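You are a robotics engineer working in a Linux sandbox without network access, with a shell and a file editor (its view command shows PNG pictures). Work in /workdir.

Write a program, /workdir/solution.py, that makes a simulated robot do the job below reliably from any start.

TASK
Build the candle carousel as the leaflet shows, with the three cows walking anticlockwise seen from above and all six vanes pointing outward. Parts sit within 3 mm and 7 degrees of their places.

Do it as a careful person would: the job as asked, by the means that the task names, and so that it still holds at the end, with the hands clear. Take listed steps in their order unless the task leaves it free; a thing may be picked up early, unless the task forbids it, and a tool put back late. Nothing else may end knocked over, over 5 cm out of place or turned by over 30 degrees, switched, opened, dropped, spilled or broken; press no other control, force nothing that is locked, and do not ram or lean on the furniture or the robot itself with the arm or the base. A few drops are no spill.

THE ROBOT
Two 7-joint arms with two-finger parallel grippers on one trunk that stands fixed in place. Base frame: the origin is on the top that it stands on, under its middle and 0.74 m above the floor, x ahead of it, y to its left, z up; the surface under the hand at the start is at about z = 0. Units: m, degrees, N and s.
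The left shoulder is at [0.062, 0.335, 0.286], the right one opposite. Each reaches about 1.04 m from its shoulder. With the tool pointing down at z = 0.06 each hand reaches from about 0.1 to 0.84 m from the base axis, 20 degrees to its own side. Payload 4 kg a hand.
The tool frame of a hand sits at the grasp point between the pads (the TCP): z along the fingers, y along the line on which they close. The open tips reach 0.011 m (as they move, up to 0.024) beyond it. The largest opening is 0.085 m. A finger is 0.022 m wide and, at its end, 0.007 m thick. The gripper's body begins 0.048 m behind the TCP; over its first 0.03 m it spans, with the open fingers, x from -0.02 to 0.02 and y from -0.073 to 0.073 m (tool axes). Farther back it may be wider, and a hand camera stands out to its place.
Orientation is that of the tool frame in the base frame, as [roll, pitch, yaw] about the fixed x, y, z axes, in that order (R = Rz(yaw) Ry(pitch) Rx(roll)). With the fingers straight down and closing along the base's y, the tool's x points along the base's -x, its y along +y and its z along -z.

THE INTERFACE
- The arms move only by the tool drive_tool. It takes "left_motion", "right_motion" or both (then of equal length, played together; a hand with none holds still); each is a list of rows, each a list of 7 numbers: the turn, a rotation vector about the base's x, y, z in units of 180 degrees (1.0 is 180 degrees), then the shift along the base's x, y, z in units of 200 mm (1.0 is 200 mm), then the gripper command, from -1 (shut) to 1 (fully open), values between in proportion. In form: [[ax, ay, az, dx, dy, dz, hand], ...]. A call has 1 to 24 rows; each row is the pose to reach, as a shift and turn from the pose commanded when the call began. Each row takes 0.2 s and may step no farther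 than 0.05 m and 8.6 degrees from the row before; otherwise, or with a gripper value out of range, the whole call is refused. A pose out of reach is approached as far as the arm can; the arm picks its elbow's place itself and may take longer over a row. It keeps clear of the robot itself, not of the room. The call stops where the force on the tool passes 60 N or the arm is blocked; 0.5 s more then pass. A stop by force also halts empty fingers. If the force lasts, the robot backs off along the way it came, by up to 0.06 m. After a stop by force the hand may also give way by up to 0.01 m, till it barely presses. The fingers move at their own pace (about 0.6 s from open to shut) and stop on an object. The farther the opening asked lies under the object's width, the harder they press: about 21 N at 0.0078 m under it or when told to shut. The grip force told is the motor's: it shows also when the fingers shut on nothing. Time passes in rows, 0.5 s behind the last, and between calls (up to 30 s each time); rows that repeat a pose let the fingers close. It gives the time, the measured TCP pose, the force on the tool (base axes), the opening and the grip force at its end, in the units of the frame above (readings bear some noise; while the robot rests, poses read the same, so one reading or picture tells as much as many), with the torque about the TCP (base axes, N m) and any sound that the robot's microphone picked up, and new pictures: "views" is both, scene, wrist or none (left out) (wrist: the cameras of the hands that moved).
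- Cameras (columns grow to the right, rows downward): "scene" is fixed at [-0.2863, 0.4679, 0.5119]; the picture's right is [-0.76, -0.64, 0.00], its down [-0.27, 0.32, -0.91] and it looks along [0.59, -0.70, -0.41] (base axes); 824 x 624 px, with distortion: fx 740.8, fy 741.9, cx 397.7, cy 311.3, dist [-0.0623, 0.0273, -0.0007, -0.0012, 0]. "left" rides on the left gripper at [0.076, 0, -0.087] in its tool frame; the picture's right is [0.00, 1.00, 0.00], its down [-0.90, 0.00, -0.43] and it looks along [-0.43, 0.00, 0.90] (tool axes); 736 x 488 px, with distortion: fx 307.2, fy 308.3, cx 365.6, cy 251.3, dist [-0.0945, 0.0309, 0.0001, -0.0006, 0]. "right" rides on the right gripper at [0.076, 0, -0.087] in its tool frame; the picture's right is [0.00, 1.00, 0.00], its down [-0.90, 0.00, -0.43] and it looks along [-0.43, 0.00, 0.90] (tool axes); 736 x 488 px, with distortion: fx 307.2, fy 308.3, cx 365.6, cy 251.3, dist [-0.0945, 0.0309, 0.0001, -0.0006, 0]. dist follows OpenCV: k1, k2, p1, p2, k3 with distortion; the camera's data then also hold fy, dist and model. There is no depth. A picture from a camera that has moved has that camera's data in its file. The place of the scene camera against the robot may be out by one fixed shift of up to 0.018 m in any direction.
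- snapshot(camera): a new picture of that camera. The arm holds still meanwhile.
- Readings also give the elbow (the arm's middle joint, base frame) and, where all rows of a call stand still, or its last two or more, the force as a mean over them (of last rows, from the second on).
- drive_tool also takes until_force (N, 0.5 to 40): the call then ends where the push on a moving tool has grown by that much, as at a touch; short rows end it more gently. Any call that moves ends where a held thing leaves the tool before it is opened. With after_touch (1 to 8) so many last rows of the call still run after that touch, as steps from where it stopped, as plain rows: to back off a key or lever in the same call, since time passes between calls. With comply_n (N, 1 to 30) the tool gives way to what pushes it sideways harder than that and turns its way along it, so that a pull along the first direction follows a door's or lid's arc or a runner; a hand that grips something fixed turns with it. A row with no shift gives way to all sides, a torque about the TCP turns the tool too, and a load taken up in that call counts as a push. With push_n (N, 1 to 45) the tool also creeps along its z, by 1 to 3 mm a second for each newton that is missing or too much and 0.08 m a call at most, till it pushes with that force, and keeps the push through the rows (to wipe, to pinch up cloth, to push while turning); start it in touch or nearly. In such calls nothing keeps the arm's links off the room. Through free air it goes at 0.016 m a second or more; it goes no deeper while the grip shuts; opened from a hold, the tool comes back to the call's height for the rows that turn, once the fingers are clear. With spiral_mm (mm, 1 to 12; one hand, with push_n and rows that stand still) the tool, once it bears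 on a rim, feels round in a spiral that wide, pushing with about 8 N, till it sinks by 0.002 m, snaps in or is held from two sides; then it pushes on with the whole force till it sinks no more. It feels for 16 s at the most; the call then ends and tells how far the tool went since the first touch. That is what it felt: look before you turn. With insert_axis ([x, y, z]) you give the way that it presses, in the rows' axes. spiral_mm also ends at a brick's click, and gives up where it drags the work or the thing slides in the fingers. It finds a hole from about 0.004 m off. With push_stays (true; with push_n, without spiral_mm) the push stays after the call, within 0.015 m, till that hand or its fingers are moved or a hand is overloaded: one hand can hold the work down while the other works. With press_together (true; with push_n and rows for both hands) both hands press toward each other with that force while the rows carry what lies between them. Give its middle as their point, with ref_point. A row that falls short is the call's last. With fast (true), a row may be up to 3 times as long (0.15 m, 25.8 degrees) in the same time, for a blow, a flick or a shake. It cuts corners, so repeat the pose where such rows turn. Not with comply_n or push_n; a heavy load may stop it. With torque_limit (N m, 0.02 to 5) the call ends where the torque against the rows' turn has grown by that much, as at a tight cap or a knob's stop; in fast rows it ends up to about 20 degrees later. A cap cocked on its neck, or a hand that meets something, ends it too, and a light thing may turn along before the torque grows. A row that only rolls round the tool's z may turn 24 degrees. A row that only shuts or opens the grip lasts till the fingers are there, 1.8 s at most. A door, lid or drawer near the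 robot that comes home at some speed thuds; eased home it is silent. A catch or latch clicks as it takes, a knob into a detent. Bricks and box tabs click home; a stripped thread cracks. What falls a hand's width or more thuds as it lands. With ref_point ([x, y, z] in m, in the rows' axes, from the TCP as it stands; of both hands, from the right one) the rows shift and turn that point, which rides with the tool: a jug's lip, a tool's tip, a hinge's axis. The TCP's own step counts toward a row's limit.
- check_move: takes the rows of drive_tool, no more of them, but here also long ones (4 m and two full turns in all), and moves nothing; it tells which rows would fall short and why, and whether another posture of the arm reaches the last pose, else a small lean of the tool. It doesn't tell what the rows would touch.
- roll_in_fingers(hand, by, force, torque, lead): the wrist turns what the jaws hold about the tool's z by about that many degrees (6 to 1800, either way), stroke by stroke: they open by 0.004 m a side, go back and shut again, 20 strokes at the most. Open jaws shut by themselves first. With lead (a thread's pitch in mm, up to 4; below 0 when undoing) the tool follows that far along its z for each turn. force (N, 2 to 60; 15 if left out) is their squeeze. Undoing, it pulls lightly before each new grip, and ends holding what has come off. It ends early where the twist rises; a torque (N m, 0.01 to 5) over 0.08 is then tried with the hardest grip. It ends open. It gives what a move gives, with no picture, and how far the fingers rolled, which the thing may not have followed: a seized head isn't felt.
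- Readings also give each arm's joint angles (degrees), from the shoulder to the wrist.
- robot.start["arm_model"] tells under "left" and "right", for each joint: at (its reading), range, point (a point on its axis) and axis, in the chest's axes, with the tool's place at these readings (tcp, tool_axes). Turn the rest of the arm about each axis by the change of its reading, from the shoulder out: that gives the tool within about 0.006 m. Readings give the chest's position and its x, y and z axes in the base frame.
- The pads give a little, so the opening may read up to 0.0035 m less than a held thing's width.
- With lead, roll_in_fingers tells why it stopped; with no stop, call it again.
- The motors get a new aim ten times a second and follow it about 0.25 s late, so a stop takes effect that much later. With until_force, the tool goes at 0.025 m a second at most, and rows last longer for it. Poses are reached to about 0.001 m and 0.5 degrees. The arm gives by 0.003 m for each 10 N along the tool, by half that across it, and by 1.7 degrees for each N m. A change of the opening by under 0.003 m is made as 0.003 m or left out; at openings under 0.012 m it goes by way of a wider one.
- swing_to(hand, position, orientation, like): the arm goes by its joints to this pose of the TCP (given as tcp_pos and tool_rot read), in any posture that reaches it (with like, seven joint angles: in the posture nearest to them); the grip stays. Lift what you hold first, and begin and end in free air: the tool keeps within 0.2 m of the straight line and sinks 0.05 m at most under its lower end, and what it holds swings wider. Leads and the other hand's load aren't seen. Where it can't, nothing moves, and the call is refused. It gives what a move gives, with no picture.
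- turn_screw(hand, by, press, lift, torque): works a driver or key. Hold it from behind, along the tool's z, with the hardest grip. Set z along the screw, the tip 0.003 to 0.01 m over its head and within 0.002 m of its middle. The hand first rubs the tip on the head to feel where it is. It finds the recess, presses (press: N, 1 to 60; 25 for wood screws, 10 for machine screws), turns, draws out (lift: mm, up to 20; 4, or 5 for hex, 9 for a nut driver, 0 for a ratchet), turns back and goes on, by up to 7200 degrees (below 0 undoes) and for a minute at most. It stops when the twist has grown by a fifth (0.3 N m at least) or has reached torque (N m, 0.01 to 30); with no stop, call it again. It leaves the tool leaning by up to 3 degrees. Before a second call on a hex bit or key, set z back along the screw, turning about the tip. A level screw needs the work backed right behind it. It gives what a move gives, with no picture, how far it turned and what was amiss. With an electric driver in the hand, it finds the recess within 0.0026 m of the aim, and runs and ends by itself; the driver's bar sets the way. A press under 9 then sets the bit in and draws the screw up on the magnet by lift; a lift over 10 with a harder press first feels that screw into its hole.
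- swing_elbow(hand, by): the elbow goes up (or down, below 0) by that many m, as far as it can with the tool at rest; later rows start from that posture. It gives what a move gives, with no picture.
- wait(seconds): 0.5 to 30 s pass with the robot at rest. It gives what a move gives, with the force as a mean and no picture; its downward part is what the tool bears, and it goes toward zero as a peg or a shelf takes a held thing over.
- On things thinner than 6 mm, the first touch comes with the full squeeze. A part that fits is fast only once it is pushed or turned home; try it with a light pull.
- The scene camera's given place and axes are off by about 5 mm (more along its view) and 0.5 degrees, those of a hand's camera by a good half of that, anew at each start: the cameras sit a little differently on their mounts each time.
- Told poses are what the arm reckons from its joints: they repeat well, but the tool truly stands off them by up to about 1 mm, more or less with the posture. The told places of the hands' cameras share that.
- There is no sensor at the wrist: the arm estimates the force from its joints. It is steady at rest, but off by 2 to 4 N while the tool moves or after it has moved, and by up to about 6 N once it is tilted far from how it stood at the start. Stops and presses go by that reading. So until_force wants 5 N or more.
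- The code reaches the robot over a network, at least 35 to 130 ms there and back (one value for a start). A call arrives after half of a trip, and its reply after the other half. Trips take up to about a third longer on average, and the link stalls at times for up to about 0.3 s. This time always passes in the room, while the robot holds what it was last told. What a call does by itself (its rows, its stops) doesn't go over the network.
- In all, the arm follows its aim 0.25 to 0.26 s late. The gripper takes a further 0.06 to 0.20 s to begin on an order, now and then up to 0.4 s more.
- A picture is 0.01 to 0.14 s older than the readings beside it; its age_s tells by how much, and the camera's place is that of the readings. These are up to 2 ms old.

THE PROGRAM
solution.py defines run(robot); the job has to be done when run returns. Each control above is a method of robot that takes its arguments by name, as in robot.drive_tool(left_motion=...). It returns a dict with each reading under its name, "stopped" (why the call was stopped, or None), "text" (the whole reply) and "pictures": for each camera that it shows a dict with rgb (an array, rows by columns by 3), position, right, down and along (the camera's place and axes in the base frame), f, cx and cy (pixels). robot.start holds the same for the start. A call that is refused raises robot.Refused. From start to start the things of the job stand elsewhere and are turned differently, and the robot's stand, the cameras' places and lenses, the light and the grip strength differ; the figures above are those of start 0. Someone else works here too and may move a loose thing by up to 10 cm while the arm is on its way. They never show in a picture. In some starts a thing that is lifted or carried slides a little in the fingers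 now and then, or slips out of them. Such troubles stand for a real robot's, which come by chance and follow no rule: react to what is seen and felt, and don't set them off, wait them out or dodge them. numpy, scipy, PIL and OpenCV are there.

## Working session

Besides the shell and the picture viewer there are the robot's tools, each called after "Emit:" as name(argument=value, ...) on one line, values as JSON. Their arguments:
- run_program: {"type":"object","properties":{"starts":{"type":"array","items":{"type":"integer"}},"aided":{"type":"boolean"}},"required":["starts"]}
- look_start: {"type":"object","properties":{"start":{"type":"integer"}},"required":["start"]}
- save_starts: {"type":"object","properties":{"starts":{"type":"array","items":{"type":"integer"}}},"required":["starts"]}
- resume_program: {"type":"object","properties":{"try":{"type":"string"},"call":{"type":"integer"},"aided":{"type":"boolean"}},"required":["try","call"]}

Start 0 reads:
clock: 0.0
left_tcp_pos: [0.5401, 0.0581, 0.3092]
left_tool_rot: [180.0, 0.0, 179.9]
left_wrist_force: [0.0, 0.0, 0.0]
left_torque: [0.0, 0.0, 0.0]
left_gripper_width: 0.0851
left_finger_force: 0.2
left_joint angles: [19.4, 36.1, -21.2, 57.7, 12.3, 88.1, 142.8]
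left_elbow: [0.294, 0.254, 0.627]
right_tcp_pos: [0.5083, -0.3676, 0.2494]
right_tool_rot: [180.0, 0.1, -180.0]
right_wrist_force: [0.0, 0.0, 0.0]
right_torque: [0.0, 0.0, 0.0]
right_gripper_width: 0.0851
right_finger_force: 0.1
right_joint angles: [35.6, 32.1, 64.9, 91.4, -29.8, 75.7, -146.5]
right_elbow: [0.2511, -0.2042, 0.639]
chest position: [-0.0001, 0.0001, 0.2858]
chest axes: [[1.0, 0.0, 0.0], [0.0, 1.0, 0.0], [0.0, 0.0, 1.0]]
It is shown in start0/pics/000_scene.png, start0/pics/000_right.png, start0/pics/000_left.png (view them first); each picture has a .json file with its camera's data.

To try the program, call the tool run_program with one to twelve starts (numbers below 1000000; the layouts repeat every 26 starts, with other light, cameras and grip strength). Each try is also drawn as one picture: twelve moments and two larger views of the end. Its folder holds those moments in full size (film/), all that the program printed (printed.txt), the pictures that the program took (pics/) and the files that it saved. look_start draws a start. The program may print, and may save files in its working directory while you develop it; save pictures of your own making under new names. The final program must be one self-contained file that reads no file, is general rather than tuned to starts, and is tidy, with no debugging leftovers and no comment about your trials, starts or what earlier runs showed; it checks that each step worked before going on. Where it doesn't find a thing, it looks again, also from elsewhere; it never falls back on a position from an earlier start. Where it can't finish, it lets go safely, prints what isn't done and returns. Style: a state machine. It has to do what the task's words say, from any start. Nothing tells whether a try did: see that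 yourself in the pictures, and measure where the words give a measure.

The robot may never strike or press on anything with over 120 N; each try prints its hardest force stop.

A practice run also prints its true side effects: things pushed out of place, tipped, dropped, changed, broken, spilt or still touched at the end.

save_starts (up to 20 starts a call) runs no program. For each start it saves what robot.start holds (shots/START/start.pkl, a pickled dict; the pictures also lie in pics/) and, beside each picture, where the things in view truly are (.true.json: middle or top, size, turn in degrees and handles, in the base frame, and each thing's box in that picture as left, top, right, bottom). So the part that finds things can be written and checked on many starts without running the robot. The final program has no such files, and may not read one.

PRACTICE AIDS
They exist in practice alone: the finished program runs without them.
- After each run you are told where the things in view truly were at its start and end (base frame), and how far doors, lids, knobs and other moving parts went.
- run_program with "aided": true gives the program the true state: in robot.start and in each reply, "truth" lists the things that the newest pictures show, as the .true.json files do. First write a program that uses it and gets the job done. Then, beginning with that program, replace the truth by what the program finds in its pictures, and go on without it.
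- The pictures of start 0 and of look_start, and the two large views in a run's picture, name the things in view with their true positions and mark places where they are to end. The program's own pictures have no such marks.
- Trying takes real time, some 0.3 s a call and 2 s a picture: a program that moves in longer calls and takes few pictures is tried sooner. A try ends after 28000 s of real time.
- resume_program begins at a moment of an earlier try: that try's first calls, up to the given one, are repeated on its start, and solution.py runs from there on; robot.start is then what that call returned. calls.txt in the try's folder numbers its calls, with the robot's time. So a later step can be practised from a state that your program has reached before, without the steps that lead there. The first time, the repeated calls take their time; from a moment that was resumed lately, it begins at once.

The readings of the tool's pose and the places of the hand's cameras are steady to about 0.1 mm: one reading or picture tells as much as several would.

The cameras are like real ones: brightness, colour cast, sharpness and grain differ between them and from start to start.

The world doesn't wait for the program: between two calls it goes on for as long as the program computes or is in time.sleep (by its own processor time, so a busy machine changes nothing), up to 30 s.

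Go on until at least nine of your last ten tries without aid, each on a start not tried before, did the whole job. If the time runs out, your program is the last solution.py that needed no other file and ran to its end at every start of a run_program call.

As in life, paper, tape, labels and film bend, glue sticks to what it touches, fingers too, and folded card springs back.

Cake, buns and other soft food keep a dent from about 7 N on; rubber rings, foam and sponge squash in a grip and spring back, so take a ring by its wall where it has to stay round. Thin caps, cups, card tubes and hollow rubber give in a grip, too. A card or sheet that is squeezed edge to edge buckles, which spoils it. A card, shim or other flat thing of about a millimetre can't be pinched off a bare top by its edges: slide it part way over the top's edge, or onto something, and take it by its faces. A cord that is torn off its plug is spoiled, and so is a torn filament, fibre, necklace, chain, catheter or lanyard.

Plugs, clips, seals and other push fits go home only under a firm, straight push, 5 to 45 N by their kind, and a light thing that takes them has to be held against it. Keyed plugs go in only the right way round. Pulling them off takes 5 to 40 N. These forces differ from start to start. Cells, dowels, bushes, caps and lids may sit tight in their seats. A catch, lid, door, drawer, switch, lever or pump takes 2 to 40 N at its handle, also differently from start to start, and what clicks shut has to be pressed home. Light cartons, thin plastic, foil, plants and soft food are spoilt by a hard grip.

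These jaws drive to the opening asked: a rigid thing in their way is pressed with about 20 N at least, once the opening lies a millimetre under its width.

```bash
cd /workdir; ls -laR . | head -50; cat start0/pics/*.json | head -150; nproc; free -g
```

```text
.:
total 16
drwxr-xr-x  4 agent agent 4096 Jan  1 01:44 .
drwxr-xr-x 22 root  root  4096 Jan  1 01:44 ..
drwxr-xr-x  2 agent agent 4096 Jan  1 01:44 pics
drwxr-xr-x  3 agent agent 4096 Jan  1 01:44 start0

./pics:
total 8
drwxr-xr-x 2 agent agent 4096 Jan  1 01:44 .
drwxr-xr-x 4 agent agent 4096 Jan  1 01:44 ..

./start0:
total 12
drwxr-xr-x 3 agent agent 4096 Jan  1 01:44 .
drwxr-xr-x 4 agent agent 4096 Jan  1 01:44 ..
drwxr-xr-x 2 agent agent 4096 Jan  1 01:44 pics

./start0/pics:
total 1580
drwxr-xr-x 2 agent agent   4096 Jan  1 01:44 .
drwxr-xr-x 3 agent agent   4096 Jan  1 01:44 ..
-rw-r--r-- 1 agent agent    275 Jan  1  1970 000_left.json
-rw-r--r-- 1 agent agent 453927 Jan  1  1970 000_left.png
-rw-r--r-- 1 agent agent    276 Jan  1  1970 000_right.json
-rw-r--r-- 1 agent agent 498343 Jan  1  1970 000_right.png
-rw-r--r-- 1 agent agent    279 Jan  1  1970 000_scene.json
-rw-r--r-- 1 agent agent 641001 Jan  1  1970 000_scene.png
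{"position": [0.4641, 0.0577, 0.396], "right": [0.0029, 1.0, -0.0002], "down": [0.9022, -0.0026, 0.4314], "along": [0.4314, -0.0013, -0.9022], "f": 307.2, "cx": 365.6, "cy": 251.3, "fy": 308.3, "dist": [-0.0945, 0.0309, 0.0001, -0.0006, 0], "model": "radial", "age_s": 0.022}{"position": [0.4318, -0.3679, 0.3362], "right": [0.0009, 1.0, 0.0002], "down": [0.9021, -0.0009, 0.4316], "along": [0.4316, -0.0002, -0.9021], "f": 307.2, "cx": 365.6, "cy": 251.3, "fy": 308.3, "dist": [-0.0945, 0.0309, 0.0001, -0.0006, 0], "model": "radial", "age_s": 0.043}{"position": [-0.2863, 0.4679, 0.5119], "right": [-0.7645, -0.6447, 0.0], "down": [-0.2662, 0.3157, -0.9107], "along": [0.5871, -0.6962, -0.413], "f": 740.8, "cx": 397.7, "cy": 311.3, "fy": 741.9, "dist": [-0.0623, 0.0273, -0.0007, -0.0012, 0], "model": "radial", "age_s": 0.104}2
               total        used        free      shared  buff/cache   available
Mem:               3           0           3           0           0           3
Swap:              0           0           0
```

View /workdir/start0/pics/000_scene.png

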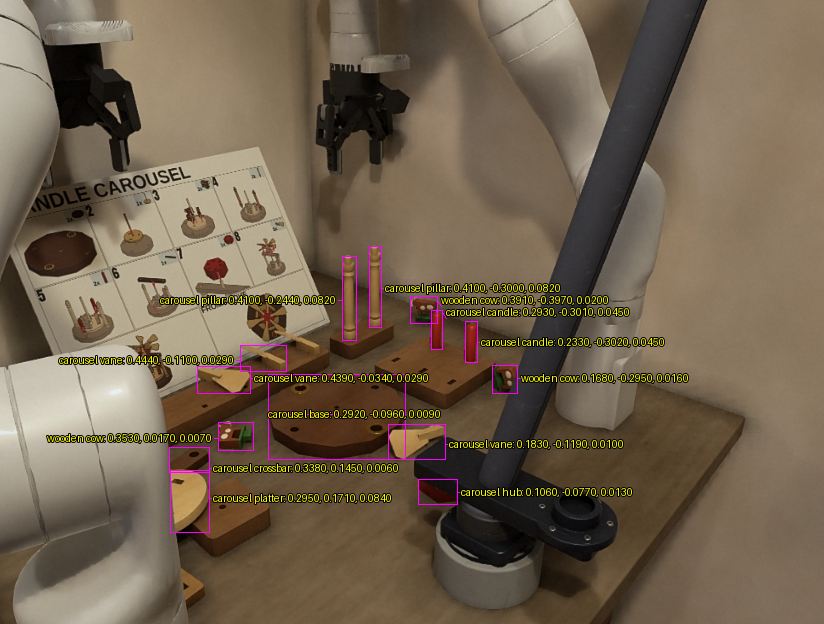

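View /workdir/start0/pics/000_right.png

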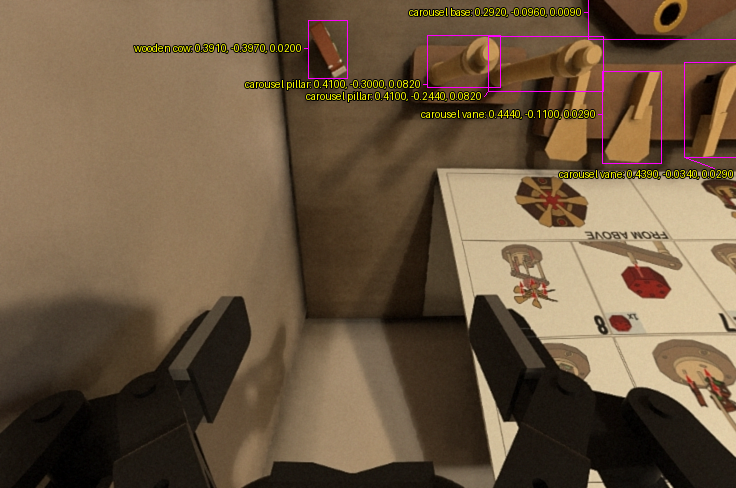

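View /workdir/start0/pics/000_left.png

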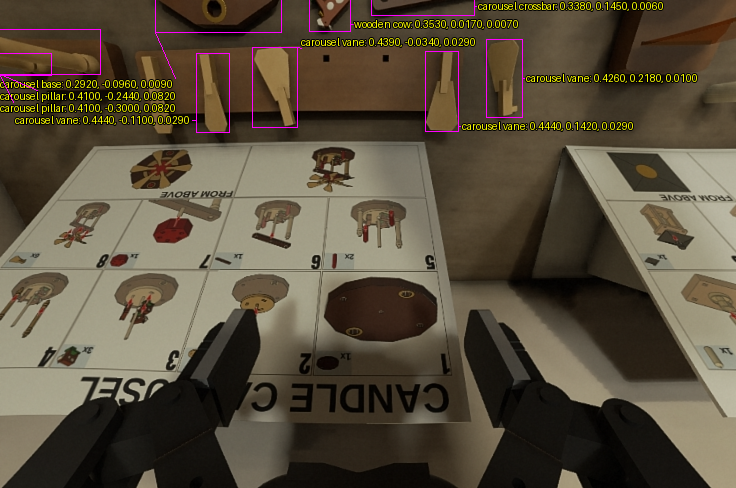

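Emit:
save_starts(starts=[0,1,2,3,4,5,6,7,8,9,10,11,12])

```text
shots/0: start.pkl, pics/000_scene.true.json, pics/000_right.true.json, pics/000_left.true.json
shots/1: start.pkl, pics/000_scene.true.json, pics/000_right.true.json, pics/000_left.true.json
shots/2: start.pkl, pics/000_scene.true.json, pics/000_right.true.json, pics/000_left.true.json
shots/3: start.pkl, pics/000_scene.true.json, pics/000_right.true.json, pics/000_left.true.json
shots/4: start.pkl, pics/000_scene.true.json, pics/000_right.true.json, pics/000_left.true.json
shots/5: start.pkl, pics/000_scene.true.json, pics/000_right.true.json, pics/000_left.true.json
shots/6: start.pkl, pics/000_scene.true.json, pics/000_right.true.json, pics/000_left.true.json
shots/7: start.pkl, pics/000_scene.true.json, pics/000_right.true.json, pics/000_left.true.json
shots/8: start.pkl, pics/000_scene.true.json, pics/000_right.true.json, pics/000_left.true.json
shots/9: start.pkl, pics/000_scene.true.json, pics/000_right.true.json, pics/000_left.true.json
shots/10: start.pkl, pics/000_scene.true.json, pics/000_right.true.json, pics/000_left.true.json
shots/11: start.pkl, pics/000_scene.true.json, pics/000_right.true.json, pics/000_left.true.json
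shots/12: start.pkl, pics/000_scene.true.json, pics/000_right.true.json, pics/000_left.true.json
```

```bash
cd /workdir; ls -R shots | head -40; python3 -V; python3 -c "import cv2, scipy, numpy; print(cv2.__version__, scipy.__version__, numpy.__version__)"; pip list 2>/dev/null | head -50
```

```text
shots:
0
1
10
11
12
2
3
4
5
6
7
8
9

shots/0:
pics
start.pkl

shots/0/pics:
000_left.json
000_left.png
000_left.true.json
000_right.json
000_right.png
000_right.true.json
000_scene.json
000_scene.png
000_scene.true.json

shots/1:
pics
start.pkl

shots/1/pics:
000_left.json
000_left.png
000_left.true.json
000_right.json
000_right.png
Python 3.13.15
4.12.0 1.16.1 2.3.5
```

```bash
cd /workdir; cat shots/0/pics/000_scene.true.json; echo; cat shots/0/pics/000_left.true.json; echo; python3 -c "
import pickle
d=pickle.load(open('shots/0/start.pkl','rb'))
for k,v in d.items():
    if k=='pictures':
        for c,p in v.items(): print(c,{a:(b if a!='rgb' else b.shape) for a,b in p.items()})
    else: print(k,v)
"
```

```text
{"time_s": 0.0, "things": [{"name": "carousel base", "centre": [0.292, -0.096, 0.009], "size": [0.166, 0.166, 0.018], "yaw": -92.0, "tilt": 0, "foot_top_z": [0.0, 0.018], "box": [268, 374, 405, 459]}, {"name": "carousel platter", "centre": [0.295, 0.171, 0.084], "size": [0.099, 0.099, 0.158], "yaw": -106.0, "tilt": 10, "foot_top_z": [-0.006, 0.174], "box": [170, 470, 209, 532]}, {"name": "wooden cow", "centre": [0.391, -0.397, 0.02], "size": [0.044, 0.014, 0.04], "yaw": 27.0, "tilt": 0, "foot_top_z": [0.0, 0.04], "box": [410, 296, 437, 323]}, {"name": "wooden cow", "centre": [0.168, -0.295, 0.016], "size": [0.044, 0.014, 0.04], "yaw": -176.0, "tilt": 67, "foot_top_z": [-0.012, 0.044], "box": [492, 365, 517, 393]}, {"name": "wooden cow", "centre": [0.353, 0.017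, 0.007], "size": [0.044, 0.014, 0.04], "yaw": -49.0, "tilt": 92, "foot_top_z": [-0.001, 0.014], "box": [218, 422, 253, 450]}, {"name": "carousel pillar", "centre": [0.41, -0.244, 0.082], "size": [0.018, 0.018, 0.137], "yaw": -90.0, "tilt": 0, "foot_top_z": [0.013, 0.15], "box": [342, 256, 356, 340]}, {"name": "carousel candle", "centre": [0.233, -0.302, 0.045], "size": [0.014, 0.014, 0.066], "yaw": -90.0, "tilt": 0, "foot_top_z": [0.012, 0.078], "box": [465, 321, 477, 362]}, {"name": "carousel pillar", "centre": [0.41, -0.3, 0.082], "size": [0.018, 0.018, 0.137], "yaw": -90.0, "tilt": 0, "foot_top_z": [0.013, 0.15], "box": [369, 246, 381, 327]}, {"name": "carousel candle", "centre": [0.293, -0.301, 0.045], "size": [0.014, 0.014, 0.066], "yaw": -90.0, "tilt": 0, "foot_top_z": [0.012, 0.078], "box": [431, 310, 442, 349]}, {"name": "carousel crossbar", "centre": [0.338, 0.145, 0.006], "size": [0.164, 0.024, 0.012], "yaw": -80.0, "tilt": 0, "foot_top_z": [0.0, 0.012], "box": [169, 447, 209, 472]}, {"name": "carousel hub", "centre": [0.106, -0.077, 0.013], "size": [0.054, 0.062, 0.025], "yaw": -100.0, "tilt": 0, "foot_top_z": [0.0, 0.025], "box": [418, 479, 457, 504]}, {"name": "carousel vane", "centre": [0.444, 0.142, 0.029], "size": [0.077, 0.033, 0.029], "yaw": 0.0, "tilt": 0, "foot_top_z": [0.015, 0.044]}, {"name": "carousel vane", "centre": [0.426, 0.218, 0.01], "size": [0.077, 0.033, 0.029], "yaw": -169.0, "tilt": 75, "foot_top_z": [-0.013, 0.033]}, {"name": "carousel vane", "centre": [0.439, -0.034, 0.029], "size": [0.077, 0.033, 0.029], "yaw": -169.0, "tilt": 0, "foot_top_z": [0.015, 0.044], "box": [197, 366, 250, 393]}, {"name": "carousel vane", "centre": [0.183, -0.119, 0.01], "size": [0.077, 0.033, 0.029], "yaw": 76.0, "tilt": 75, "foot_top_z": [-0.013, 0.033], "box":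 [388, 424, 445, 459]}, {"name": "carousel vane", "centre": [0.444, -0.11, 0.029], "size": [0.077, 0.033, 0.029], "yaw": 0.0, "tilt": 0, "foot_top_z": [0.015, 0.044], "box": [240, 345, 286, 371]}]}
{"time_s": 0.0, "things": [{"name": "carousel base", "centre": [0.292, -0.096, 0.009], "size": [0.166, 0.166, 0.018], "yaw": -92.0, "tilt": 0, "foot_top_z": [0.0, 0.018], "box": [155, -5, 281, 32]}, {"name": "carousel platter", "centre": [0.295, 0.171, 0.084], "size": [0.099, 0.099, 0.158], "yaw": -106.0, "tilt": 10, "foot_top_z": [-0.006, 0.174]}, {"name": "wooden cow", "centre": [0.391, -0.397, 0.02], "size": [0.044, 0.014, 0.04], "yaw": 27.0, "tilt": 0, "foot_top_z": [0.0, 0.04]}, {"name": "wooden cow", "centre": [0.168, -0.295, 0.016], "size": [0.044, 0.014, 0.04], "yaw": -176.0, "tilt": 67, "foot_top_z": [-0.012, 0.044]}, {"name": "wooden cow", "centre": [0.353, 0.017, 0.007], "size": [0.044, 0.014, 0.04], "yaw": -49.0, "tilt": 92, "foot_top_z": [-0.001, 0.014], "box": [309, -6, 350, 31]}, {"name": "carousel pillar", "centre": [0.41, -0.244, 0.082], "size": [0.018, 0.018, 0.137], "yaw": -90.0, "tilt": 0, "foot_top_z": [0.013, 0.15], "box": [-26, 29, 100, 74]}, {"name": "carousel candle", "centre": [0.233, -0.302, 0.045], "size": [0.014, 0.014, 0.066], "yaw": -90.0, "tilt": 0, "foot_top_z": [0.012, 0.078]}, {"name": "carousel pillar", "centre": [0.41, -0.3, 0.082], "size": [0.018, 0.018, 0.137], "yaw": -90.0, "tilt": 0, "foot_top_z": [0.013, 0.15], "box": [-24, 53, 51, 75]}, {"name": "carousel candle", "centre": [0.293, -0.301, 0.045], "size": [0.014, 0.014, 0.066], "yaw": -90.0, "tilt": 0, "foot_top_z": [0.012, 0.078]}, {"name": "carousel crossbar", "centre": [0.338, 0.145, 0.006], "size": [0.164, 0.024, 0.012], "yaw": -80.0, "tilt": 0, "foot_top_z": [0.0, 0.012], "box":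 [371, -6, 474, 15]}, {"name": "carousel hub", "centre": [0.106, -0.077, 0.013], "size": [0.054, 0.062, 0.025], "yaw": -100.0, "tilt": 0, "foot_top_z": [0.0, 0.025]}, {"name": "carousel vane", "centre": [0.444, 0.142, 0.029], "size": [0.077, 0.033, 0.029], "yaw": 0.0, "tilt": 0, "foot_top_z": [0.015, 0.044], "box": [425, 51, 458, 131]}, {"name": "carousel vane", "centre": [0.426, 0.218, 0.01], "size": [0.077, 0.033, 0.029], "yaw": -169.0, "tilt": 75, "foot_top_z": [-0.013, 0.033], "box": [486, 39, 522, 117]}, {"name": "carousel vane", "centre": [0.439, -0.034, 0.029], "size": [0.077, 0.033, 0.029], "yaw": -169.0, "tilt": 0, "foot_top_z": [0.015, 0.044], "box": [252, 47, 297, 127]}, {"name": "carousel vane", "centre": [0.183, -0.119, 0.01], "size": [0.077, 0.033, 0.029], "yaw": 76.0, "tilt": 75, "foot_top_z": [-0.013, 0.033]}, {"name": "carousel vane", "centre": [0.444, -0.11, 0.029], "size": [0.077, 0.033, 0.029], "yaw": 0.0, "tilt": 0, "foot_top_z": [0.015, 0.044], "box": [196, 53, 229, 132]}]}
stopped None
text clock: 0.0
left_tcp_pos: [0.5401, 0.0581, 0.3092]
left_tool_rot: [180.0, 0.0, 179.9]
left_wrist_force: [0.0, 0.0, 0.0]
left_torque: [0.0, 0.0, 0.0]
left_gripper_width: 0.0851
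left_finger_force: 0.2
left_joint angles: [19.4, 36.1, -21.2, 57.7, 12.3, 88.1, 142.8]
left_elbow: [0.294, 0.254, 0.627]
right_tcp_pos: [0.5083, -0.3676, 0.2494]
right_tool_rot: [180.0, 0.1, -180.0]
right_wrist_force: [0.0, 0.0, 0.0]
right_torque: [0.0, 0.0, 0.0]
right_gripper_width: 0.0851
right_finger_force: 0.1
right_joint angles: [35.6, 32.1, 64.9, 91.4, -29.8, 75.7, -146.5]
right_elbow: [0.2511, -0.2042, 0.639]
chest position: [-0.0001, 0.0001, 0.2858]
chest axes: [[1.0, 0.0, 0.0], [0.0, 1.0, 0.0], [0.0, 0.0, 1.0]]
clock 0.0
left_tcp_pos [0.5401, 0.0581, 0.3092]
left_tool_rot [180.0, 0.0, 179.9]
left_wrist_force [0.0, 0.0, 0.0]
left_torque [0.0, 0.0, 0.0]
left_gripper_width 0.0851
left_finger_force 0.2
left_joint angles [19.4, 36.1, -21.2, 57.7, 12.3, 88.1, 142.8]
left_elbow [0.294, 0.254, 0.627]
right_tcp_pos [0.5083, -0.3676, 0.2494]
right_tool_rot [180.0, 0.1, -180.0]
right_wrist_force [0.0, 0.0, 0.0]
right_torque [0.0, 0.0, 0.0]
right_gripper_width 0.0851
right_finger_force 0.1
right_joint angles [35.6, 32.1, 64.9, 91.4, -29.8, 75.7, -146.5]
right_elbow [0.2511, -0.2042, 0.639]
chest position [-0.0001, 0.0001, 0.2858]
chest axes [[1.0, 0.0, 0.0], [0.0, 1.0, 0.0], [0.0, 0.0, 1.0]]
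scene {'position': array([-0.2863,  0.4679,  0.5119]), 'right': array([-0.7645, -0.6447,  0.    ]), 'down': array([-0.2662,  0.3157, -0.9107]), 'along': array([ 0.5871, -0.6962, -0.413 ]), 'f': 740.8, 'cx': 397.7, 'cy': 311.3, 'fy': 741.9, 'dist': array([-0.0623,  0.0273, -0.0007, -0.0012,  0.    ]), 'model': 'radial', 'age_s': 0.104, 'rgb': (624, 824, 3)}
right {'position': array([ 0.4318, -0.3679,  0.3362]), 'right': array([9.e-04, 1.e+00, 2.e-04]), 'down': array([ 9.021e-01, -9.000e-04,  4.316e-01]), 'along': array([ 4.316e-01, -2.000e-04, -9.021e-01]), 'f': 307.2, 'cx': 365.6, 'cy': 251.3, 'fy': 308.3, 'dist': array([-0.0945,  0.0309,  0.0001, -0.0006,  0.    ]), 'model': 'radial', 'age_s': 0.043, 'rgb': (488, 736, 3)}
left {'position': array([0.4641, 0.0577, 0.396 ]), 'right': array([ 2.9e-03,  1.0e+00, -2.0e-04]), 'down': array([ 0.9022, -0.0026,  0.4314]), 'along': array([ 0.4314, -0.0013, -0.9022]), 'f': 307.2, 'cx': 365.6, 'cy': 251.3, 'fy': 308.3, 'dist': array([-0.0945,  0.0309,  0.0001, -0.0006,  0.    ]), 'model': 'radial', 'age_s': 0.022, 'rgb': (488, 736, 3)}
arm_model {'left': {'at': [19.45, 36.07, -21.21, 57.7, 12.3, 88.1, 142.82], 'range': [[-175.0, 175.0], [-126.0, 126.0], [-175.0, 175.0], [2.0, 145.0], [-175.0, 175.0], [-117.0, 117.0], [-175.0, 175.0]], 'point': [[0.06, 0.33, -0.1283], [0.0618, 0.3351, 0.0], [0.1807, 0.2998, 0.1701], [0.2938, 0.2536, 0.3415], [0.4558, 0.1225, 0.3362], [0.54, 0.0582, 0.3328], [0.54, 0.0579, 0.1653]], 'axis': [[0.0, 0.0, -1.0], [0.333, 0.9429, 0.0], [0.5552, -0.1961, 0.8083], [0.5862, 0.7817, -0.2131], [0.7954, -0.6052, -0.032], [0.6055, 0.7958, -0.0002], [0.0009, -0.0009, -1.0]], 'slides': [False, False, False, False, False, False, False], 'tcp': [0.5401, 0.0578, 0.0233], 'tool_axes': [[-1.0, 0.0016, -0.0009], [0.0016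, 1.0, -0.0009], [0.0009, -0.0009, -1.0]]}, 'right': {'at': [35.56, 32.1, 64.92, 91.39, -29.79, 75.71, -146.45], 'range': [[-175.0, 175.0], [-126.0, 126.0], [-175.0, 175.0], [2.0, 145.0], [-175.0, 175.0], [-117.0, 117.0], [-175.0, 175.0]], 'point': [[0.06, -0.33, -0.1283], [0.0631, -0.3344, 0.0], [0.1578, -0.2745, 0.1782], [0.2511, -0.2045, 0.3534], [0.422, -0.311, 0.2991], [0.5077, -0.3676, 0.2731], [0.508, -0.3675, 0.1056]], 'axis': [[0.0, 0.0, 1.0], [-0.5816, 0.8135, 0.0], [-0.4323, -0.3091, -0.8471], [0.3776, 0.791, -0.4814], [-0.8081, 0.5354, 0.2458], [0.5524, 0.8336, 0.0003], [-0.0011, 0.0004, 1.0]], 'slides': [False, False, False, False, False, False, False], 'tcp': [0.5081, -0.3676, -0.0364], 'tool_axes': [[-1.0, -0.0004, -0.0011], [-0.0004, 1.0, -0.0004], [0.0011, -0.0004, -1.0]]}}
```

Emit:
save_starts(starts=[13,14,15,16,17,18,19,20,21,22,23,24,25])

```text
shots/13: start.pkl, pics/000_scene.true.json, pics/000_right.true.json, pics/000_left.true.json
shots/14: start.pkl, pics/000_scene.true.json, pics/000_right.true.json, pics/000_left.true.json
shots/15: start.pkl, pics/000_scene.true.json, pics/000_right.true.json, pics/000_left.true.json
shots/16: start.pkl, pics/000_scene.true.json, pics/000_right.true.json, pics/000_left.true.json
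shots/17: start.pkl, pics/000_scene.true.json, pics/000_right.true.json, pics/000_left.true.json
shots/18: start.pkl, pics/000_scene.true.json, pics/000_right.true.json, pics/000_left.true.json
shots/19: start.pkl, pics/000_scene.true.json, pics/000_right.true.json, pics/000_left.true.json
shots/20: start.pkl, pics/000_scene.true.json, pics/000_right.true.json, pics/000_left.true.json
shots/21: start.pkl, pics/000_scene.true.json, pics/000_right.true.json, pics/000_left.true.json
shots/22: start.pkl, pics/000_scene.true.json, pics/000_right.true.json, pics/000_left.true.json
shots/23: start.pkl, pics/000_scene.true.json, pics/000_right.true.json, pics/000_left.true.json
shots/24: start.pkl, pics/000_scene.true.json, pics/000_right.true.json, pics/000_left.true.json
shots/25: start.pkl, pics/000_scene.true.json, pics/000_right.true.json, pics/000_left.true.json
```

```bash
cd /workdir; mkdir -p tmp; cat > tmp/lst.py <<'E'
import json,sys
for s in range(26):
    T={}
    for c in ['scene','left','right']:
        d=json.load(open(f'shots/{s}/pics/000_{c}.true.json'))
        for t in d['things']:
            T[(t['name'],tuple(t['centre']))]=t
    print('== start',s,len(T))
    for k in sorted(T):
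        t=T[k]
        print('   %-10s %6.3f %6.3f %5.3f y%5.0f t%3d'%(t['name'].split()[-1],*t['centre'],t['yaw'],t['tilt']), end='\n')
E
python3 tmp/lst.py | head -110
```

```text
== start 0 16
   base        0.292 -0.096 0.009 y  -92 t  0
   candle      0.233 -0.302 0.045 y  -90 t  0
   candle      0.293 -0.301 0.045 y  -90 t  0
   crossbar    0.338  0.145 0.006 y  -80 t  0
   hub         0.106 -0.077 0.013 y -100 t  0
   pillar      0.410 -0.300 0.082 y  -90 t  0
   pillar      0.410 -0.244 0.082 y  -90 t  0
   platter     0.295  0.171 0.084 y -106 t 10
   vane        0.183 -0.119 0.010 y   76 t 75
   vane        0.426  0.218 0.010 y -169 t 75
   vane        0.439 -0.034 0.029 y -169 t  0
   vane        0.444 -0.110 0.029 y    0 t  0
   vane        0.444  0.142 0.029 y    0 t  0
   cow         0.168 -0.295 0.016 y -176 t 67
   cow         0.353  0.017 0.007 y  -49 t 92
   cow         0.391 -0.397 0.020 y   27 t  0
== start 1 16
   base        0.282 -0.080 0.009 y  -90 t  0
   candle      0.297 -0.298 0.045 y  -90 t  0
   candle      0.357 -0.298 0.045 y  -90 t  0
   crossbar    0.439  0.231 0.006 y   32 t  0
   hub         0.146  0.043 0.013 y  -74 t  0
   pillar      0.436 -0.270 0.082 y  -85 t  0
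   pillar      0.442 -0.326 0.082 y  -85 t  0
   platter     0.320  0.110 0.077 y  -58 t 18
   vane        0.160  0.182 0.010 y   87 t 75
   vane        0.377 -0.036 0.007 y   88 t 48
   vane        0.443 -0.110 0.029 y    0 t  0
   vane        0.443 -0.047 0.029 y    0 t  0
   vane        0.476  0.220 0.017 y  -43 t 90
   cow         0.211 -0.211 0.020 y -163 t  0
   cow         0.338 -0.182 0.016 y  161 t 50
   cow         0.360 -0.401 0.020 y   25 t  0
== start 2 16
   base        0.298 -0.084 0.009 y  -90 t  0
   candle      0.274 -0.343 0.045 y  -91 t  0
   candle      0.334 -0.344 0.045 y  -91 t  0
   crossbar    0.331  0.111 0.006 y  -91 t  0
   hub         0.177  0.020 0.013 y  -90 t  0
   pillar      0.412 -0.253 0.082 y  -77 t  0
   pillar      0.425 -0.308 0.082 y  -77 t  0
   platter     0.320  0.219 0.079 y  -78 t  0
   vane        0.113 -0.137 0.010 y  144 t 75
   vane        0.137  0.090 0.010 y  -49 t 75
   vane        0.187 -0.076 0.009 y  -95 t161
   vane        0.420  0.060 0.029 y  -22 t  0
   vane        0.472  0.202 0.010 y  -84 t 75
   cow         0.112 -0.010 0.020 y  -64 t  0
   cow         0.139 -0.078 0.020 y   38 t  0
   cow         0.246 -0.184 0.020 y  108 t  0
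== start 3 16
   base        0.282 -0.180 0.009 y  -90 t  0
   candle      0.297 -0.398 0.045 y  -90 t  0
   candle      0.357 -0.398 0.045 y  -90 t  0
   crossbar    0.335  0.020 0.006 y  -88 t  0
   hub         0.082 -0.139 0.013 y  -36 t  0
   pillar      0.438 -0.444 0.082 y  -90 t  0
   pillar      0.438 -0.388 0.082 y  -90 t  0
   platter     0.309  0.099 0.081 y  -80 t 10
   vane        0.289 -0.087 0.014 y  -98 t 28
   vane        0.345 -0.456 0.010 y  180 t 75
   vane        0.416 -0.010 0.029 y  -15 t  0
   vane        0.442  0.093 0.010 y  -21 t 75
   vane        0.451 -0.122 0.029 y  118 t  0
   cow         0.149 -0.290 0.020 y  122 t  0
   cow         0.170 -0.180 0.020 y   49 t  0
   cow         0.224 -0.444 0.020 y  -13 t  0
== start 4 16
   base        0.232 -0.130 0.009 y  -90 t  0
   candle      0.237 -0.367 0.045 y  -91 t  0
   candle      0.297 -0.369 0.045 y  -91 t  0
   crossbar    0.303  0.140 0.006 y -107 t  0
   hub         0.080 -0.143 0.013 y -141 t  0
   pillar      0.380 -0.400 0.082 y -100 t  0
   pillar      0.390 -0.344 0.082 y -100 t  0
   platter     0.171  0.128 0.083 y  139 t 10
   vane        0.302 -0.034 0.010 y  -12 t 75
   vane        0.304  0.139 0.017 y   -1 t  0
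   vane        0.330  0.097 0.023 y  -17 t 28
   vane        0.393 -0.097 0.029 y    0 t  0
   vane        0.413  0.151 0.010 y  164 t 75
   cow         0.130 -0.234 0.007 y  -51 t 92
   cow         0.152 -0.278 0.020 y  -28 t  0
   cow         0.307 -0.236 0.007 y   78 t 92
== start 5 16
   base        0.282 -0.080 0.009 y  -90 t  0
   candle      0.297 -0.298 0.045 y  -90 t  0
   candle      0.357 -0.298 0.045 y  -90 t  0
   crossbar    0.337  0.163 0.006 y -102 t  0
   hub         0.095 -0.025 0.013 y  174 t  0
   pillar      0.434 -0.251 0.082 y  -88 t  0
   pillar      0.436 -0.306 0.082 y  -88 t  0
   platter     0.117  0.162 0.077 y -116 t 19
   vane        0.252 -0.034 0.023 y  -77 t  0
   vane        0.421 -0.152 0.029 y   15 t  0
   vane        0.443 -0.047 0.029 y    0 t  0
   vane        0.444  0.016 0.029 y    0 t  0
   vane        0.462  0.200 0.010 y -164 t 75
   cow         0.194 -0.121 0.020 y  118 t  0
   cow         0.229 -0.302 0.020 y -143 t  0
   cow         0.473 -0.385 0.020 y -128 t  0
== start 6 16
   base        0.282 -0.130 0.009 y  -90 t  0
   candle      0.297 -0.348 0.045 y  -90 t  0
   candle      0.357 -0.348 0.045 y  -90 t  0
   crossbar    0.401  0.148 0.006 y    4 t  0
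   hub         0.119  0.008 0.013 y   10 t  0
   pillar      0.436 -0.348 0.082 y  -74 t  0
   pillar      0.451 -0.402 0.082 y  -74 t  0Traceback (most recent call last):
  File "/workdir/tmp/lst.py", line 11, in <module>
    print('   %-10s %6.3f %6.3f %5.3f y%5.0f t%3d'%(t['name'].split()[-1],*t['centre'],t['yaw'],t['tilt']), end='\n')
    ~~~~~^^^^^^^^^^^^^^^^^^^^^^^^^^^^^^^^^^^^^^^^^^^^^^^^^^^^^^^^^^^^^^^^^^^^^^^^^^^^^^^^^^^^^^^^^^^^^^^^^^^^^^^^^^^^
BrokenPipeError: [Errno 32] Broken pipe
```

```bash
cd /workdir; cat > tmp/mont.py <<'E'
import cv2,numpy as np,sys
ss=[int(a) for a in sys.argv[3:]]
ims=[cv2.imread(f'shots/{s}/pics/000_{sys.argv[1]}.png') for s in ss]
h,w=ims[0].shape[:2]
ims=[cv2.resize(i,(w,h)) for i in ims]
for i,s in zip(ims,ss): cv2.putText(i,str(s),(10,30),0,1,(0,255,255),2)
rows=[np.hstack(ims[i:i+2]) for i in range(0,len(ims),2)]
cv2.imwrite(sys.argv[2],np.vstack(rows))
E
python3 tmp/mont.py scene tmp/m.png 0 1 2 3
```

```text
(no output)
```

View /workdir/tmp/m.png

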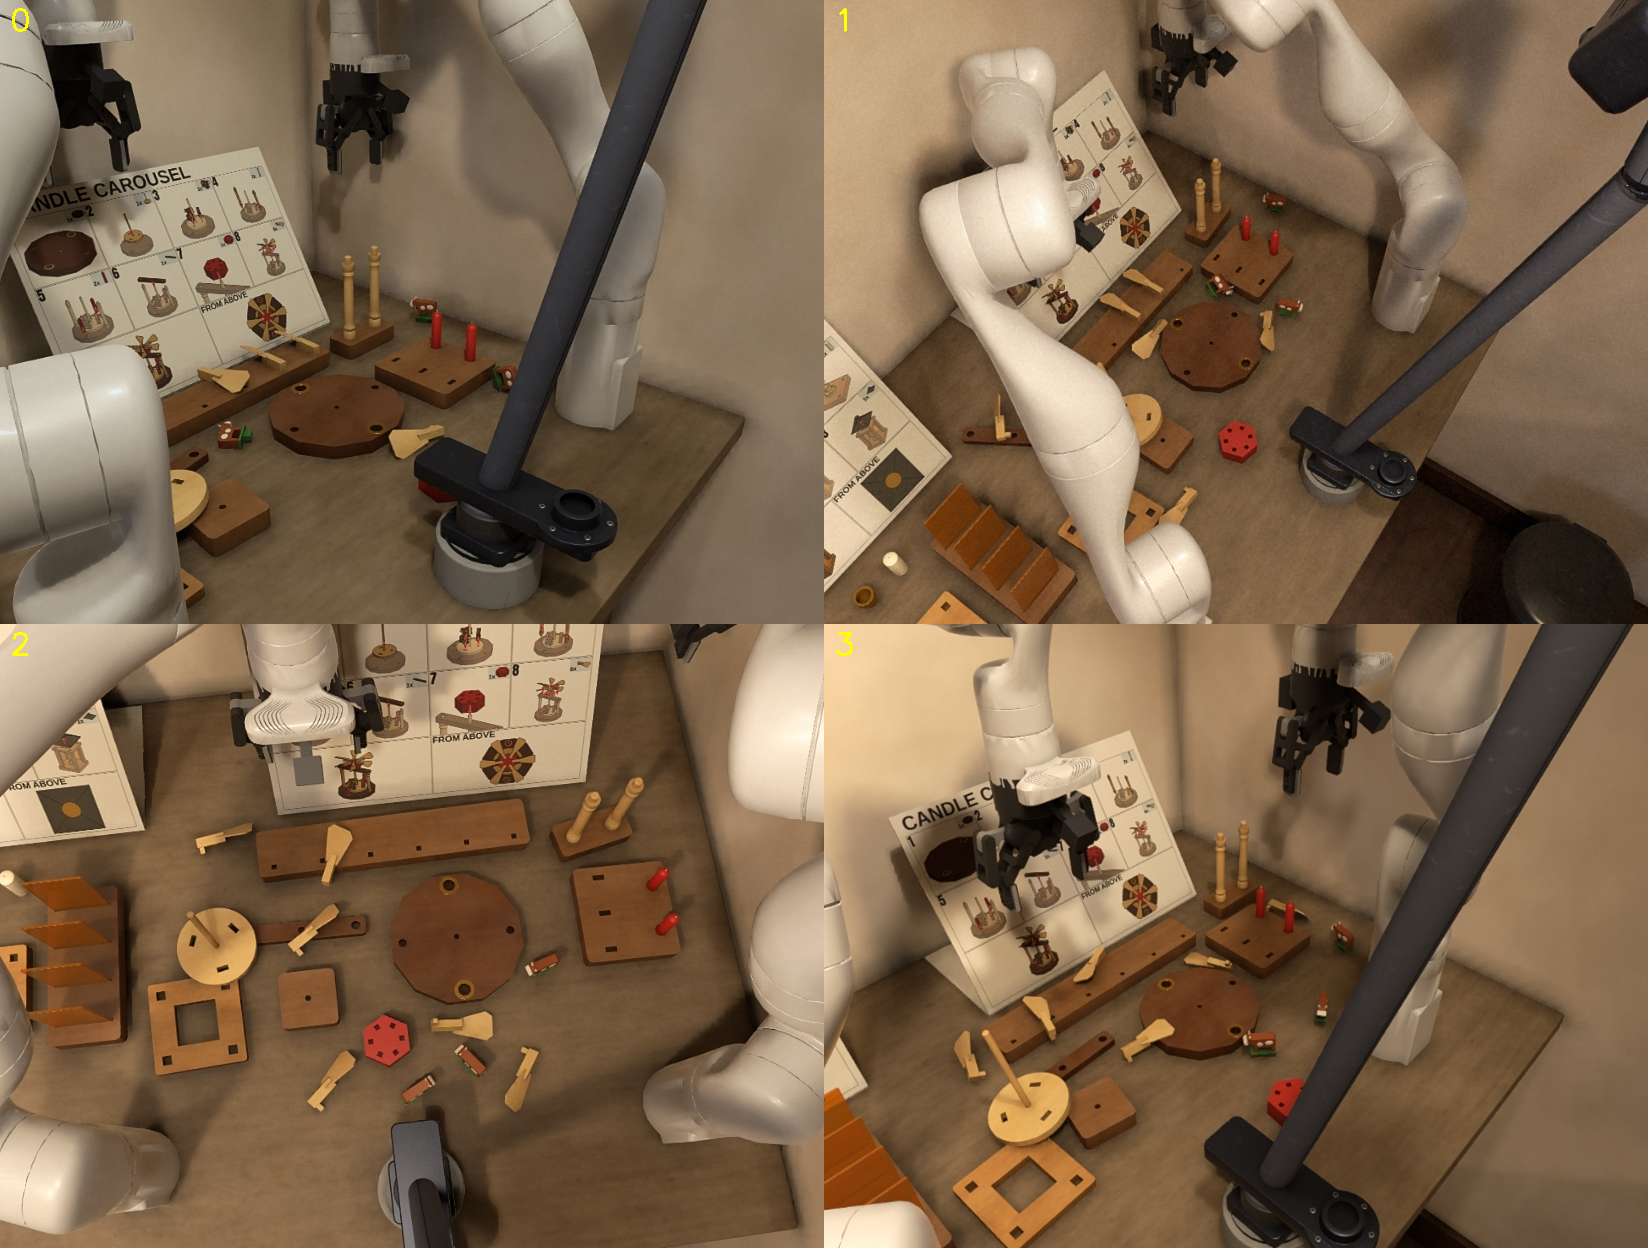

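```bash
cd /workdir; cat > tmp/lst.py <<'E'
import json,sys
for s in range(26):
    T={}
    for c in ['scene','left','right']:
        d=json.load(open(f'shots/{s}/pics/000_{c}.true.json'))
        for t in d['things']:
            T[(t['name'],tuple(t['centre']))]=t
    out='%d(%d) '%(s,len(T))
    for k in sorted(T):
        t=T[k]
        n=t['name'].split()[-1]
        if n in('candle','pillar') and t['tilt']==0: continue
        out+='%s(%d,%d,%d y%d t%d) '%(n[:4],*[round(1000*v) for v in t['centre']],t['yaw'],t['tilt'])
    print(out)
E
python3 tmp/lst.py; python3 tmp/mont.py scene tmp/m.png 4 5 6 7;  python3 tmp/mont.py scene tmp/m2.png 8 9 10 11
```

```text
0(16) base(292,-96,9 y-92 t0) cros(338,145,6 y-80 t0) hub(106,-77,13 y-100 t0) plat(295,171,84 y-106 t10) vane(183,-119,10 y76 t75) vane(426,218,10 y-169 t75) vane(439,-34,29 y-169 t0) vane(444,-110,29 y0 t0) vane(444,142,29 y0 t0) cow(168,-295,16 y-176 t67) cow(353,17,7 y-49 t92) cow(391,-397,20 y27 t0) 
1(16) base(282,-80,9 y-90 t0) cros(439,231,6 y32 t0) hub(146,43,13 y-74 t0) plat(320,110,77 y-58 t18) vane(160,182,10 y87 t75) vane(377,-36,7 y88 t48) vane(443,-110,29 y0 t0) vane(443,-47,29 y0 t0) vane(476,220,17 y-43 t90) cow(211,-211,20 y-163 t0) cow(338,-182,16 y161 t50) cow(360,-401,20 y25 t0) 
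2(16) base(298,-84,9 y-90 t0) cros(331,111,6 y-91 t0) hub(177,20,13 y-90 t0) plat(320,219,79 y-78 t0) vane(113,-137,10 y144 t75) vane(137,90,10 y-49 t75) vane(187,-76,9 y-95 t161) vane(420,60,29 y-22 t0) vane(472,202,10 y-84 t75) cow(112,-10,20 y-64 t0) cow(139,-78,20 y38 t0) cow(246,-184,20 y108 t0) 
3(16) base(282,-180,9 y-90 t0) cros(335,20,6 y-88 t0) hub(82,-139,13 y-36 t0) plat(309,99,81 y-80 t10) vane(289,-87,14 y-98 t28) vane(345,-456,10 y180 t75) vane(416,-10,29 y-15 t0) vane(442,93,10 y-21 t75) vane(451,-122,29 y118 t0) cow(149,-290,20 y122 t0) cow(170,-180,20 y49 t0) cow(224,-444,20 y-13 t0) 
4(16) base(232,-130,9 y-90 t0) cros(303,140,6 y-107 t0) hub(80,-143,13 y-141 t0) plat(171,128,83 y139 t10) vane(302,-34,10 y-12 t75) vane(304,139,17 y-1 t0) vane(330,97,23 y-17 t28) vane(393,-97,29 y0 t0) vane(413,151,10 y164 t75) cow(130,-234,7 y-51 t92) cow(152,-278,20 y-28 t0) cow(307,-236,7 y78 t92) 
5(16) base(282,-80,9 y-90 t0) cros(337,163,6 y-102 t0) hub(95,-25,13 y174 t0) plat(117,162,77 y-116 t19) vane(252,-34,23 y-77 t0) vane(421,-152,29 y15 t0) vane(443,-47,29 y0 t0) vane(444,16,29 y0 t0) vane(462,200,10 y-164 t75) cow(194,-121,20 y118 t0) cow(229,-302,20 y-143 t0) cow(473,-385,20 y-128 t0) 
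6(16) base(282,-130,9 y-90 t0) cros(401,148,6 y4 t0) hub(119,8,13 y10 t0) plat(228,164,91 y-169 t0) vane(155,-153,10 y-72 t75) vane(303,-28,7 y-32 t48) vane(341,56,9 y-17 t63) vane(398,-171,30 y10 t30) vane(434,139,20 y-115 t27) cow(139,-221,20 y38 t0) cow(221,-374,20 y-151 t0) cow(309,-406,20 y1 t0) 
7(16) base(276,-65,9 y-96 t0) cros(324,186,6 y86 t0) hub(109,71,13 y36 t0) plat(161,167,76 y-144 t18) vane(217,-204,10 y98 t75) vane(352,251,16 y16 t74) vane(453,-26,29 y115 t0) vane(480,226,10 y19 t75) vane(489,75,11 y-91 t175) cow(162,-52,7 y-68 t92) cow(216,-337,20 y-32 t0) cow(327,-159,7 y18 t92) 
8(16) base(282,-80,9 y-90 t0) cros(398,214,6 y-170 t0) hub(131,35,13 y-172 t0) plat(247,164,81 y-5 t28) vane(136,-198,10 y-149 t75) vane(356,259,10 y8 t75) vane(375,54,7 y-113 t48) vane(392,-45,19 y-36 t23) vane(444,142,29 y0 t0) cow(123,-68,20 y-12 t0) cow(363,-148,20 y119 t0) cow(369,-356,20 y-106 t0) 
9(16) base(282,-80,9 y-90 t0) cros(322,131,6 y-83 t0) hub(132,19,13 y-147 t0) plat(310,98,83 y-76 t10) vane(172,174,9 y-165 t161) vane(185,-265,10 y176 t75) vane(379,-112,11 y78 t90) vane(419,15,29 y12 t0) vane(426,256,10 y48 t75) cow(97,-70,20 y-160 t0) cow(155,-71,20 y55 t0) cow(367,-347,20 y5 t0) 
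10(16) base(258,-196,9 y-88 t0) cros(335,26,6 y-96 t0) hub(86,-75,13 y27 t0) plat(297,-27,88 y29 t17) vane(221,109,17 y139 t0) vane(334,-206,23 y121 t0) vane(413,-49,29 y-37 t0) vane(443,-147,29 y0 t0) vane(478,107,10 y159 t75) cow(157,-249,20 y175 t0) cow(449,-498,20 y-120 t0) cow(513,-452,20 y-147 t0) 
11(16) base(264,-89,9 y-89 t0) cros(339,113,6 y-88 t0) hub(124,75,13 y-146 t0) plat(235,201,91 y68 t0) vane(150,-32,7 y-175 t48) vane(360,182,11 y161 t30) vane(373,68,7 y68 t48) vane(400,-66,29 y-79 t0) vane(462,205,10 y-95 t75) cow(213,-344,20 y-154 t0) cow(390,-373,20 y170 t0) cow(505,-331,20 y-108 t0) 
12(16) base(282,-98,9 y-94 t0) cros(343,146,6 y-79 t0) hub(88,-126,13 y158 t0) plat(109,180,76 y53 t17) vane(156,35,10 y170 t75) vane(203,-149,11 y93 t87) vane(321,-152,23 y122 t0) vane(347,-30,19 y-106 t72) vane(354,165,11 y170 t30) cow(158,-50,20 y80 t0) cow(261,46,20 y-24 t0) cow(264,-361,20 y-63 t0) 
13(16) base(282,-130,9 y-90 t0) cros(401,199,6 y48 t0) hub(159,-49,13 y-84 t0) plat(102,85,76 y44 t18) vane(328,-88,23 y-93 t0) vane(332,29,10 y-135 t75) vane(414,-172,29 y-32 t0) vane(433,164,7 y-171 t24) vane(443,-97,29 y0 t0) cow(167,-252,20 y83 t0) cow(231,-234,20 y-30 t0) cow(358,-445,20 y83 t0) 
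14(16) base(282,-80,9 y-90 t0) cros(321,134,6 y-86 t0) hub(133,-6,13 y-80 t0) plat(127,107,77 y-4 t18) vane(337,225,7 y144 t24) vane(351,-392,7 y-109 t48) vane(359,114,11 y-113 t122) vane(366,23,10 y-108 t75) vane(449,-24,29 y123 t0) cow(137,-169,20 y-153 t0) cow(228,-206,20 y5 t0) cow(242,-259,20 y50 t0) 
15(16) base(282,-80,9 y-90 t0) cros(341,166,6 y106 t0) hub(139,-13,13 y-173 t0) plat(128,198,77 y-143 t20) vane(163,-127,10 y-68 t75) vane(376,182,7 y86 t24) vane(444,16,29 y0 t0) vane(444,79,29 y0 t0) vane(483,241,7 y49 t48) cow(259,33,20 y176 t0) cow(345,73,20 y12 t0) cow(482,-366,20 y134 t0) 
16(16) base(282,-80,9 y-90 t0) cros(448,222,6 y-8 t0) hub(124,-65,13 y-115 t0) plat(277,199,82 y-3 t7) vane(176,-137,9 y98 t161) vane(325,-3,14 y-159 t27) vane(359,178,10 y73 t75) vane(384,-120,18 y32 t34) vane(451,196,13 y-48 t46) cow(244,-248,20 y-89 t0) cow(307,-176,20 y-155 t0) cow(428,-369,20 y17 t0) 
17(16) base(267,-94,9 y-87 t0) cros(357,161,6 y-85 t0) hub(120,-110,13 y60 t0) plat(186,149,78 y-144 t20) vane(260,-22,23 y-139 t0) vane(301,-367,10 y96 t75) vane(343,-18,10 y-85 t75) vane(378,210,17 y-50 t91) vane(442,239,10 y135 t75) cow(213,-300,20 y25 t0) cow(243,-212,7 y124 t92) cow(378,-139,22 y40 t95) 
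18(16) base(282,-80,9 y-90 t0) cros(435,237,6 y147 t0) hub(163,19,13 y-90 t0) plat(165,116,76 y-54 t17) vane(178,-100,10 y85 t75) vane(267,7,22 y-85 t144) vane(357,137,10 y-71 t75) vane(436,190,11 y0 t175) vane(476,48,11 y-112 t87) cow(156,-35,20 y-10 t0) cow(236,-191,20 y115 t0) cow(488,-375,20 y30 t0) 
19(16) base(281,-168,9 y-89 t0) cros(335,32,6 y-98 t0) hub(81,-152,13 y-120 t0) plat(224,48,78 y93 t20) vane(233,-91,14 y-135 t26) vane(357,-79,7 y-81 t24) vane(443,-147,29 y0 t0) vane(443,-21,29 y0 t0) vane(446,103,9 y-9 t161) cow(151,-228,7 y-15 t92) cow(358,-263,7 y4 t92) cow(417,-479,20 y-4 t0) 
20(16) base(289,-81,9 y-90 t0) cros(322,110,6 y-94 t0) hub(96,16,13 y1 t0) plat(316,163,82 y62 t7) vane(122,120,7 y-156 t48) vane(143,-70,10 y94 t75) vane(316,-30,23 y-94 t0) vane(396,-22,19 y-24 t26) vane(463,179,10 y-18 t75) cow(205,-321,20 y140 t0) cow(364,-351,20 y-161 t0) cow(440,-393,20 y-65 t0) 
21(16) base(282,-80,9 y-90 t0) cros(321,142,6 y-94 t0) hub(130,-60,13 y-176 t0) plat(184,87,93 y-71 t0) vane(184,-192,10 y-176 t75) vane(362,-156,9 y-141 t161) vane(383,239,7 y168 t48) vane(401,174,10 y11 t75) vane(484,232,10 y86 t75) cow(228,-255,20 y22 t0) cow(256,-322,20 y28 t0) cow(451,-371,20 y-171 t0) 
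22(16) base(282,-80,9 y-90 t0) cros(249,42,6 y2 t0) hub(304,129,13 y34 t0) plat(127,206,79 y-130 t23) vane(162,-121,9 y-78 t161) vane(311,-22,23 y-122 t0) vane(314,-171,11 y20 t90) vane(434,-26,29 y-162 t0) vane(512,210,10 y84 t75) cow(139,23,20 y-93 t0) cow(347,-336,20 y166 t0) cow(450,-367,20 y5 t0) 
23(16) base(282,-180,9 y-90 t0) cros(328,15,6 y97 t0) hub(41,-155,13 y-107 t0) plat(183,87,91 y-7 t3) vane(206,-227,14 y2 t27) vane(320,-112,23 y179 t0) vane(428,-16,29 y173 t0) vane(437,-76,29 y179 t0) vane(445,-493,10 y-124 t75) cow(165,-89,20 y178 t0) cow(281,-437,20 y-17 t0) cow(519,-445,20 y121 t0) 
24(16) base(276,-87,9 y-90 t0) cros(340,117,6 y-93 t0) plat(129,121,79 y77 t0) vane(373,85,23 y-12 t28) vane(383,-84,9 y-98 t161) vane(407,225,10 y163 t75) vane(443,-173,29 y0 t0) vane(443,-47,29 y0 t0) vane(497,199,10 y98 t75) cow(201,-168,20 y-160 t0) cow(206,21,20 y2 t0) cow(246,-369,20 y111 t0) 
25(16) base(282,-80,9 y-90 t0) cros(332,121,6 y-100 t0) hub(107,-32,13 y25 t0) plat(82,184,76 y41 t17) vane(208,-179,9 y-13 t161) vane(229,24,10 y-29 t75) vane(347,-42,23 y160 t0) vane(367,90,7 y67 t24) vane(417,215,10 y-133 t75) cow(146,-195,20 y-122 t0) cow(178,-333,19 y44 t175) cow(204,-198,20 y-34 t0) 
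```

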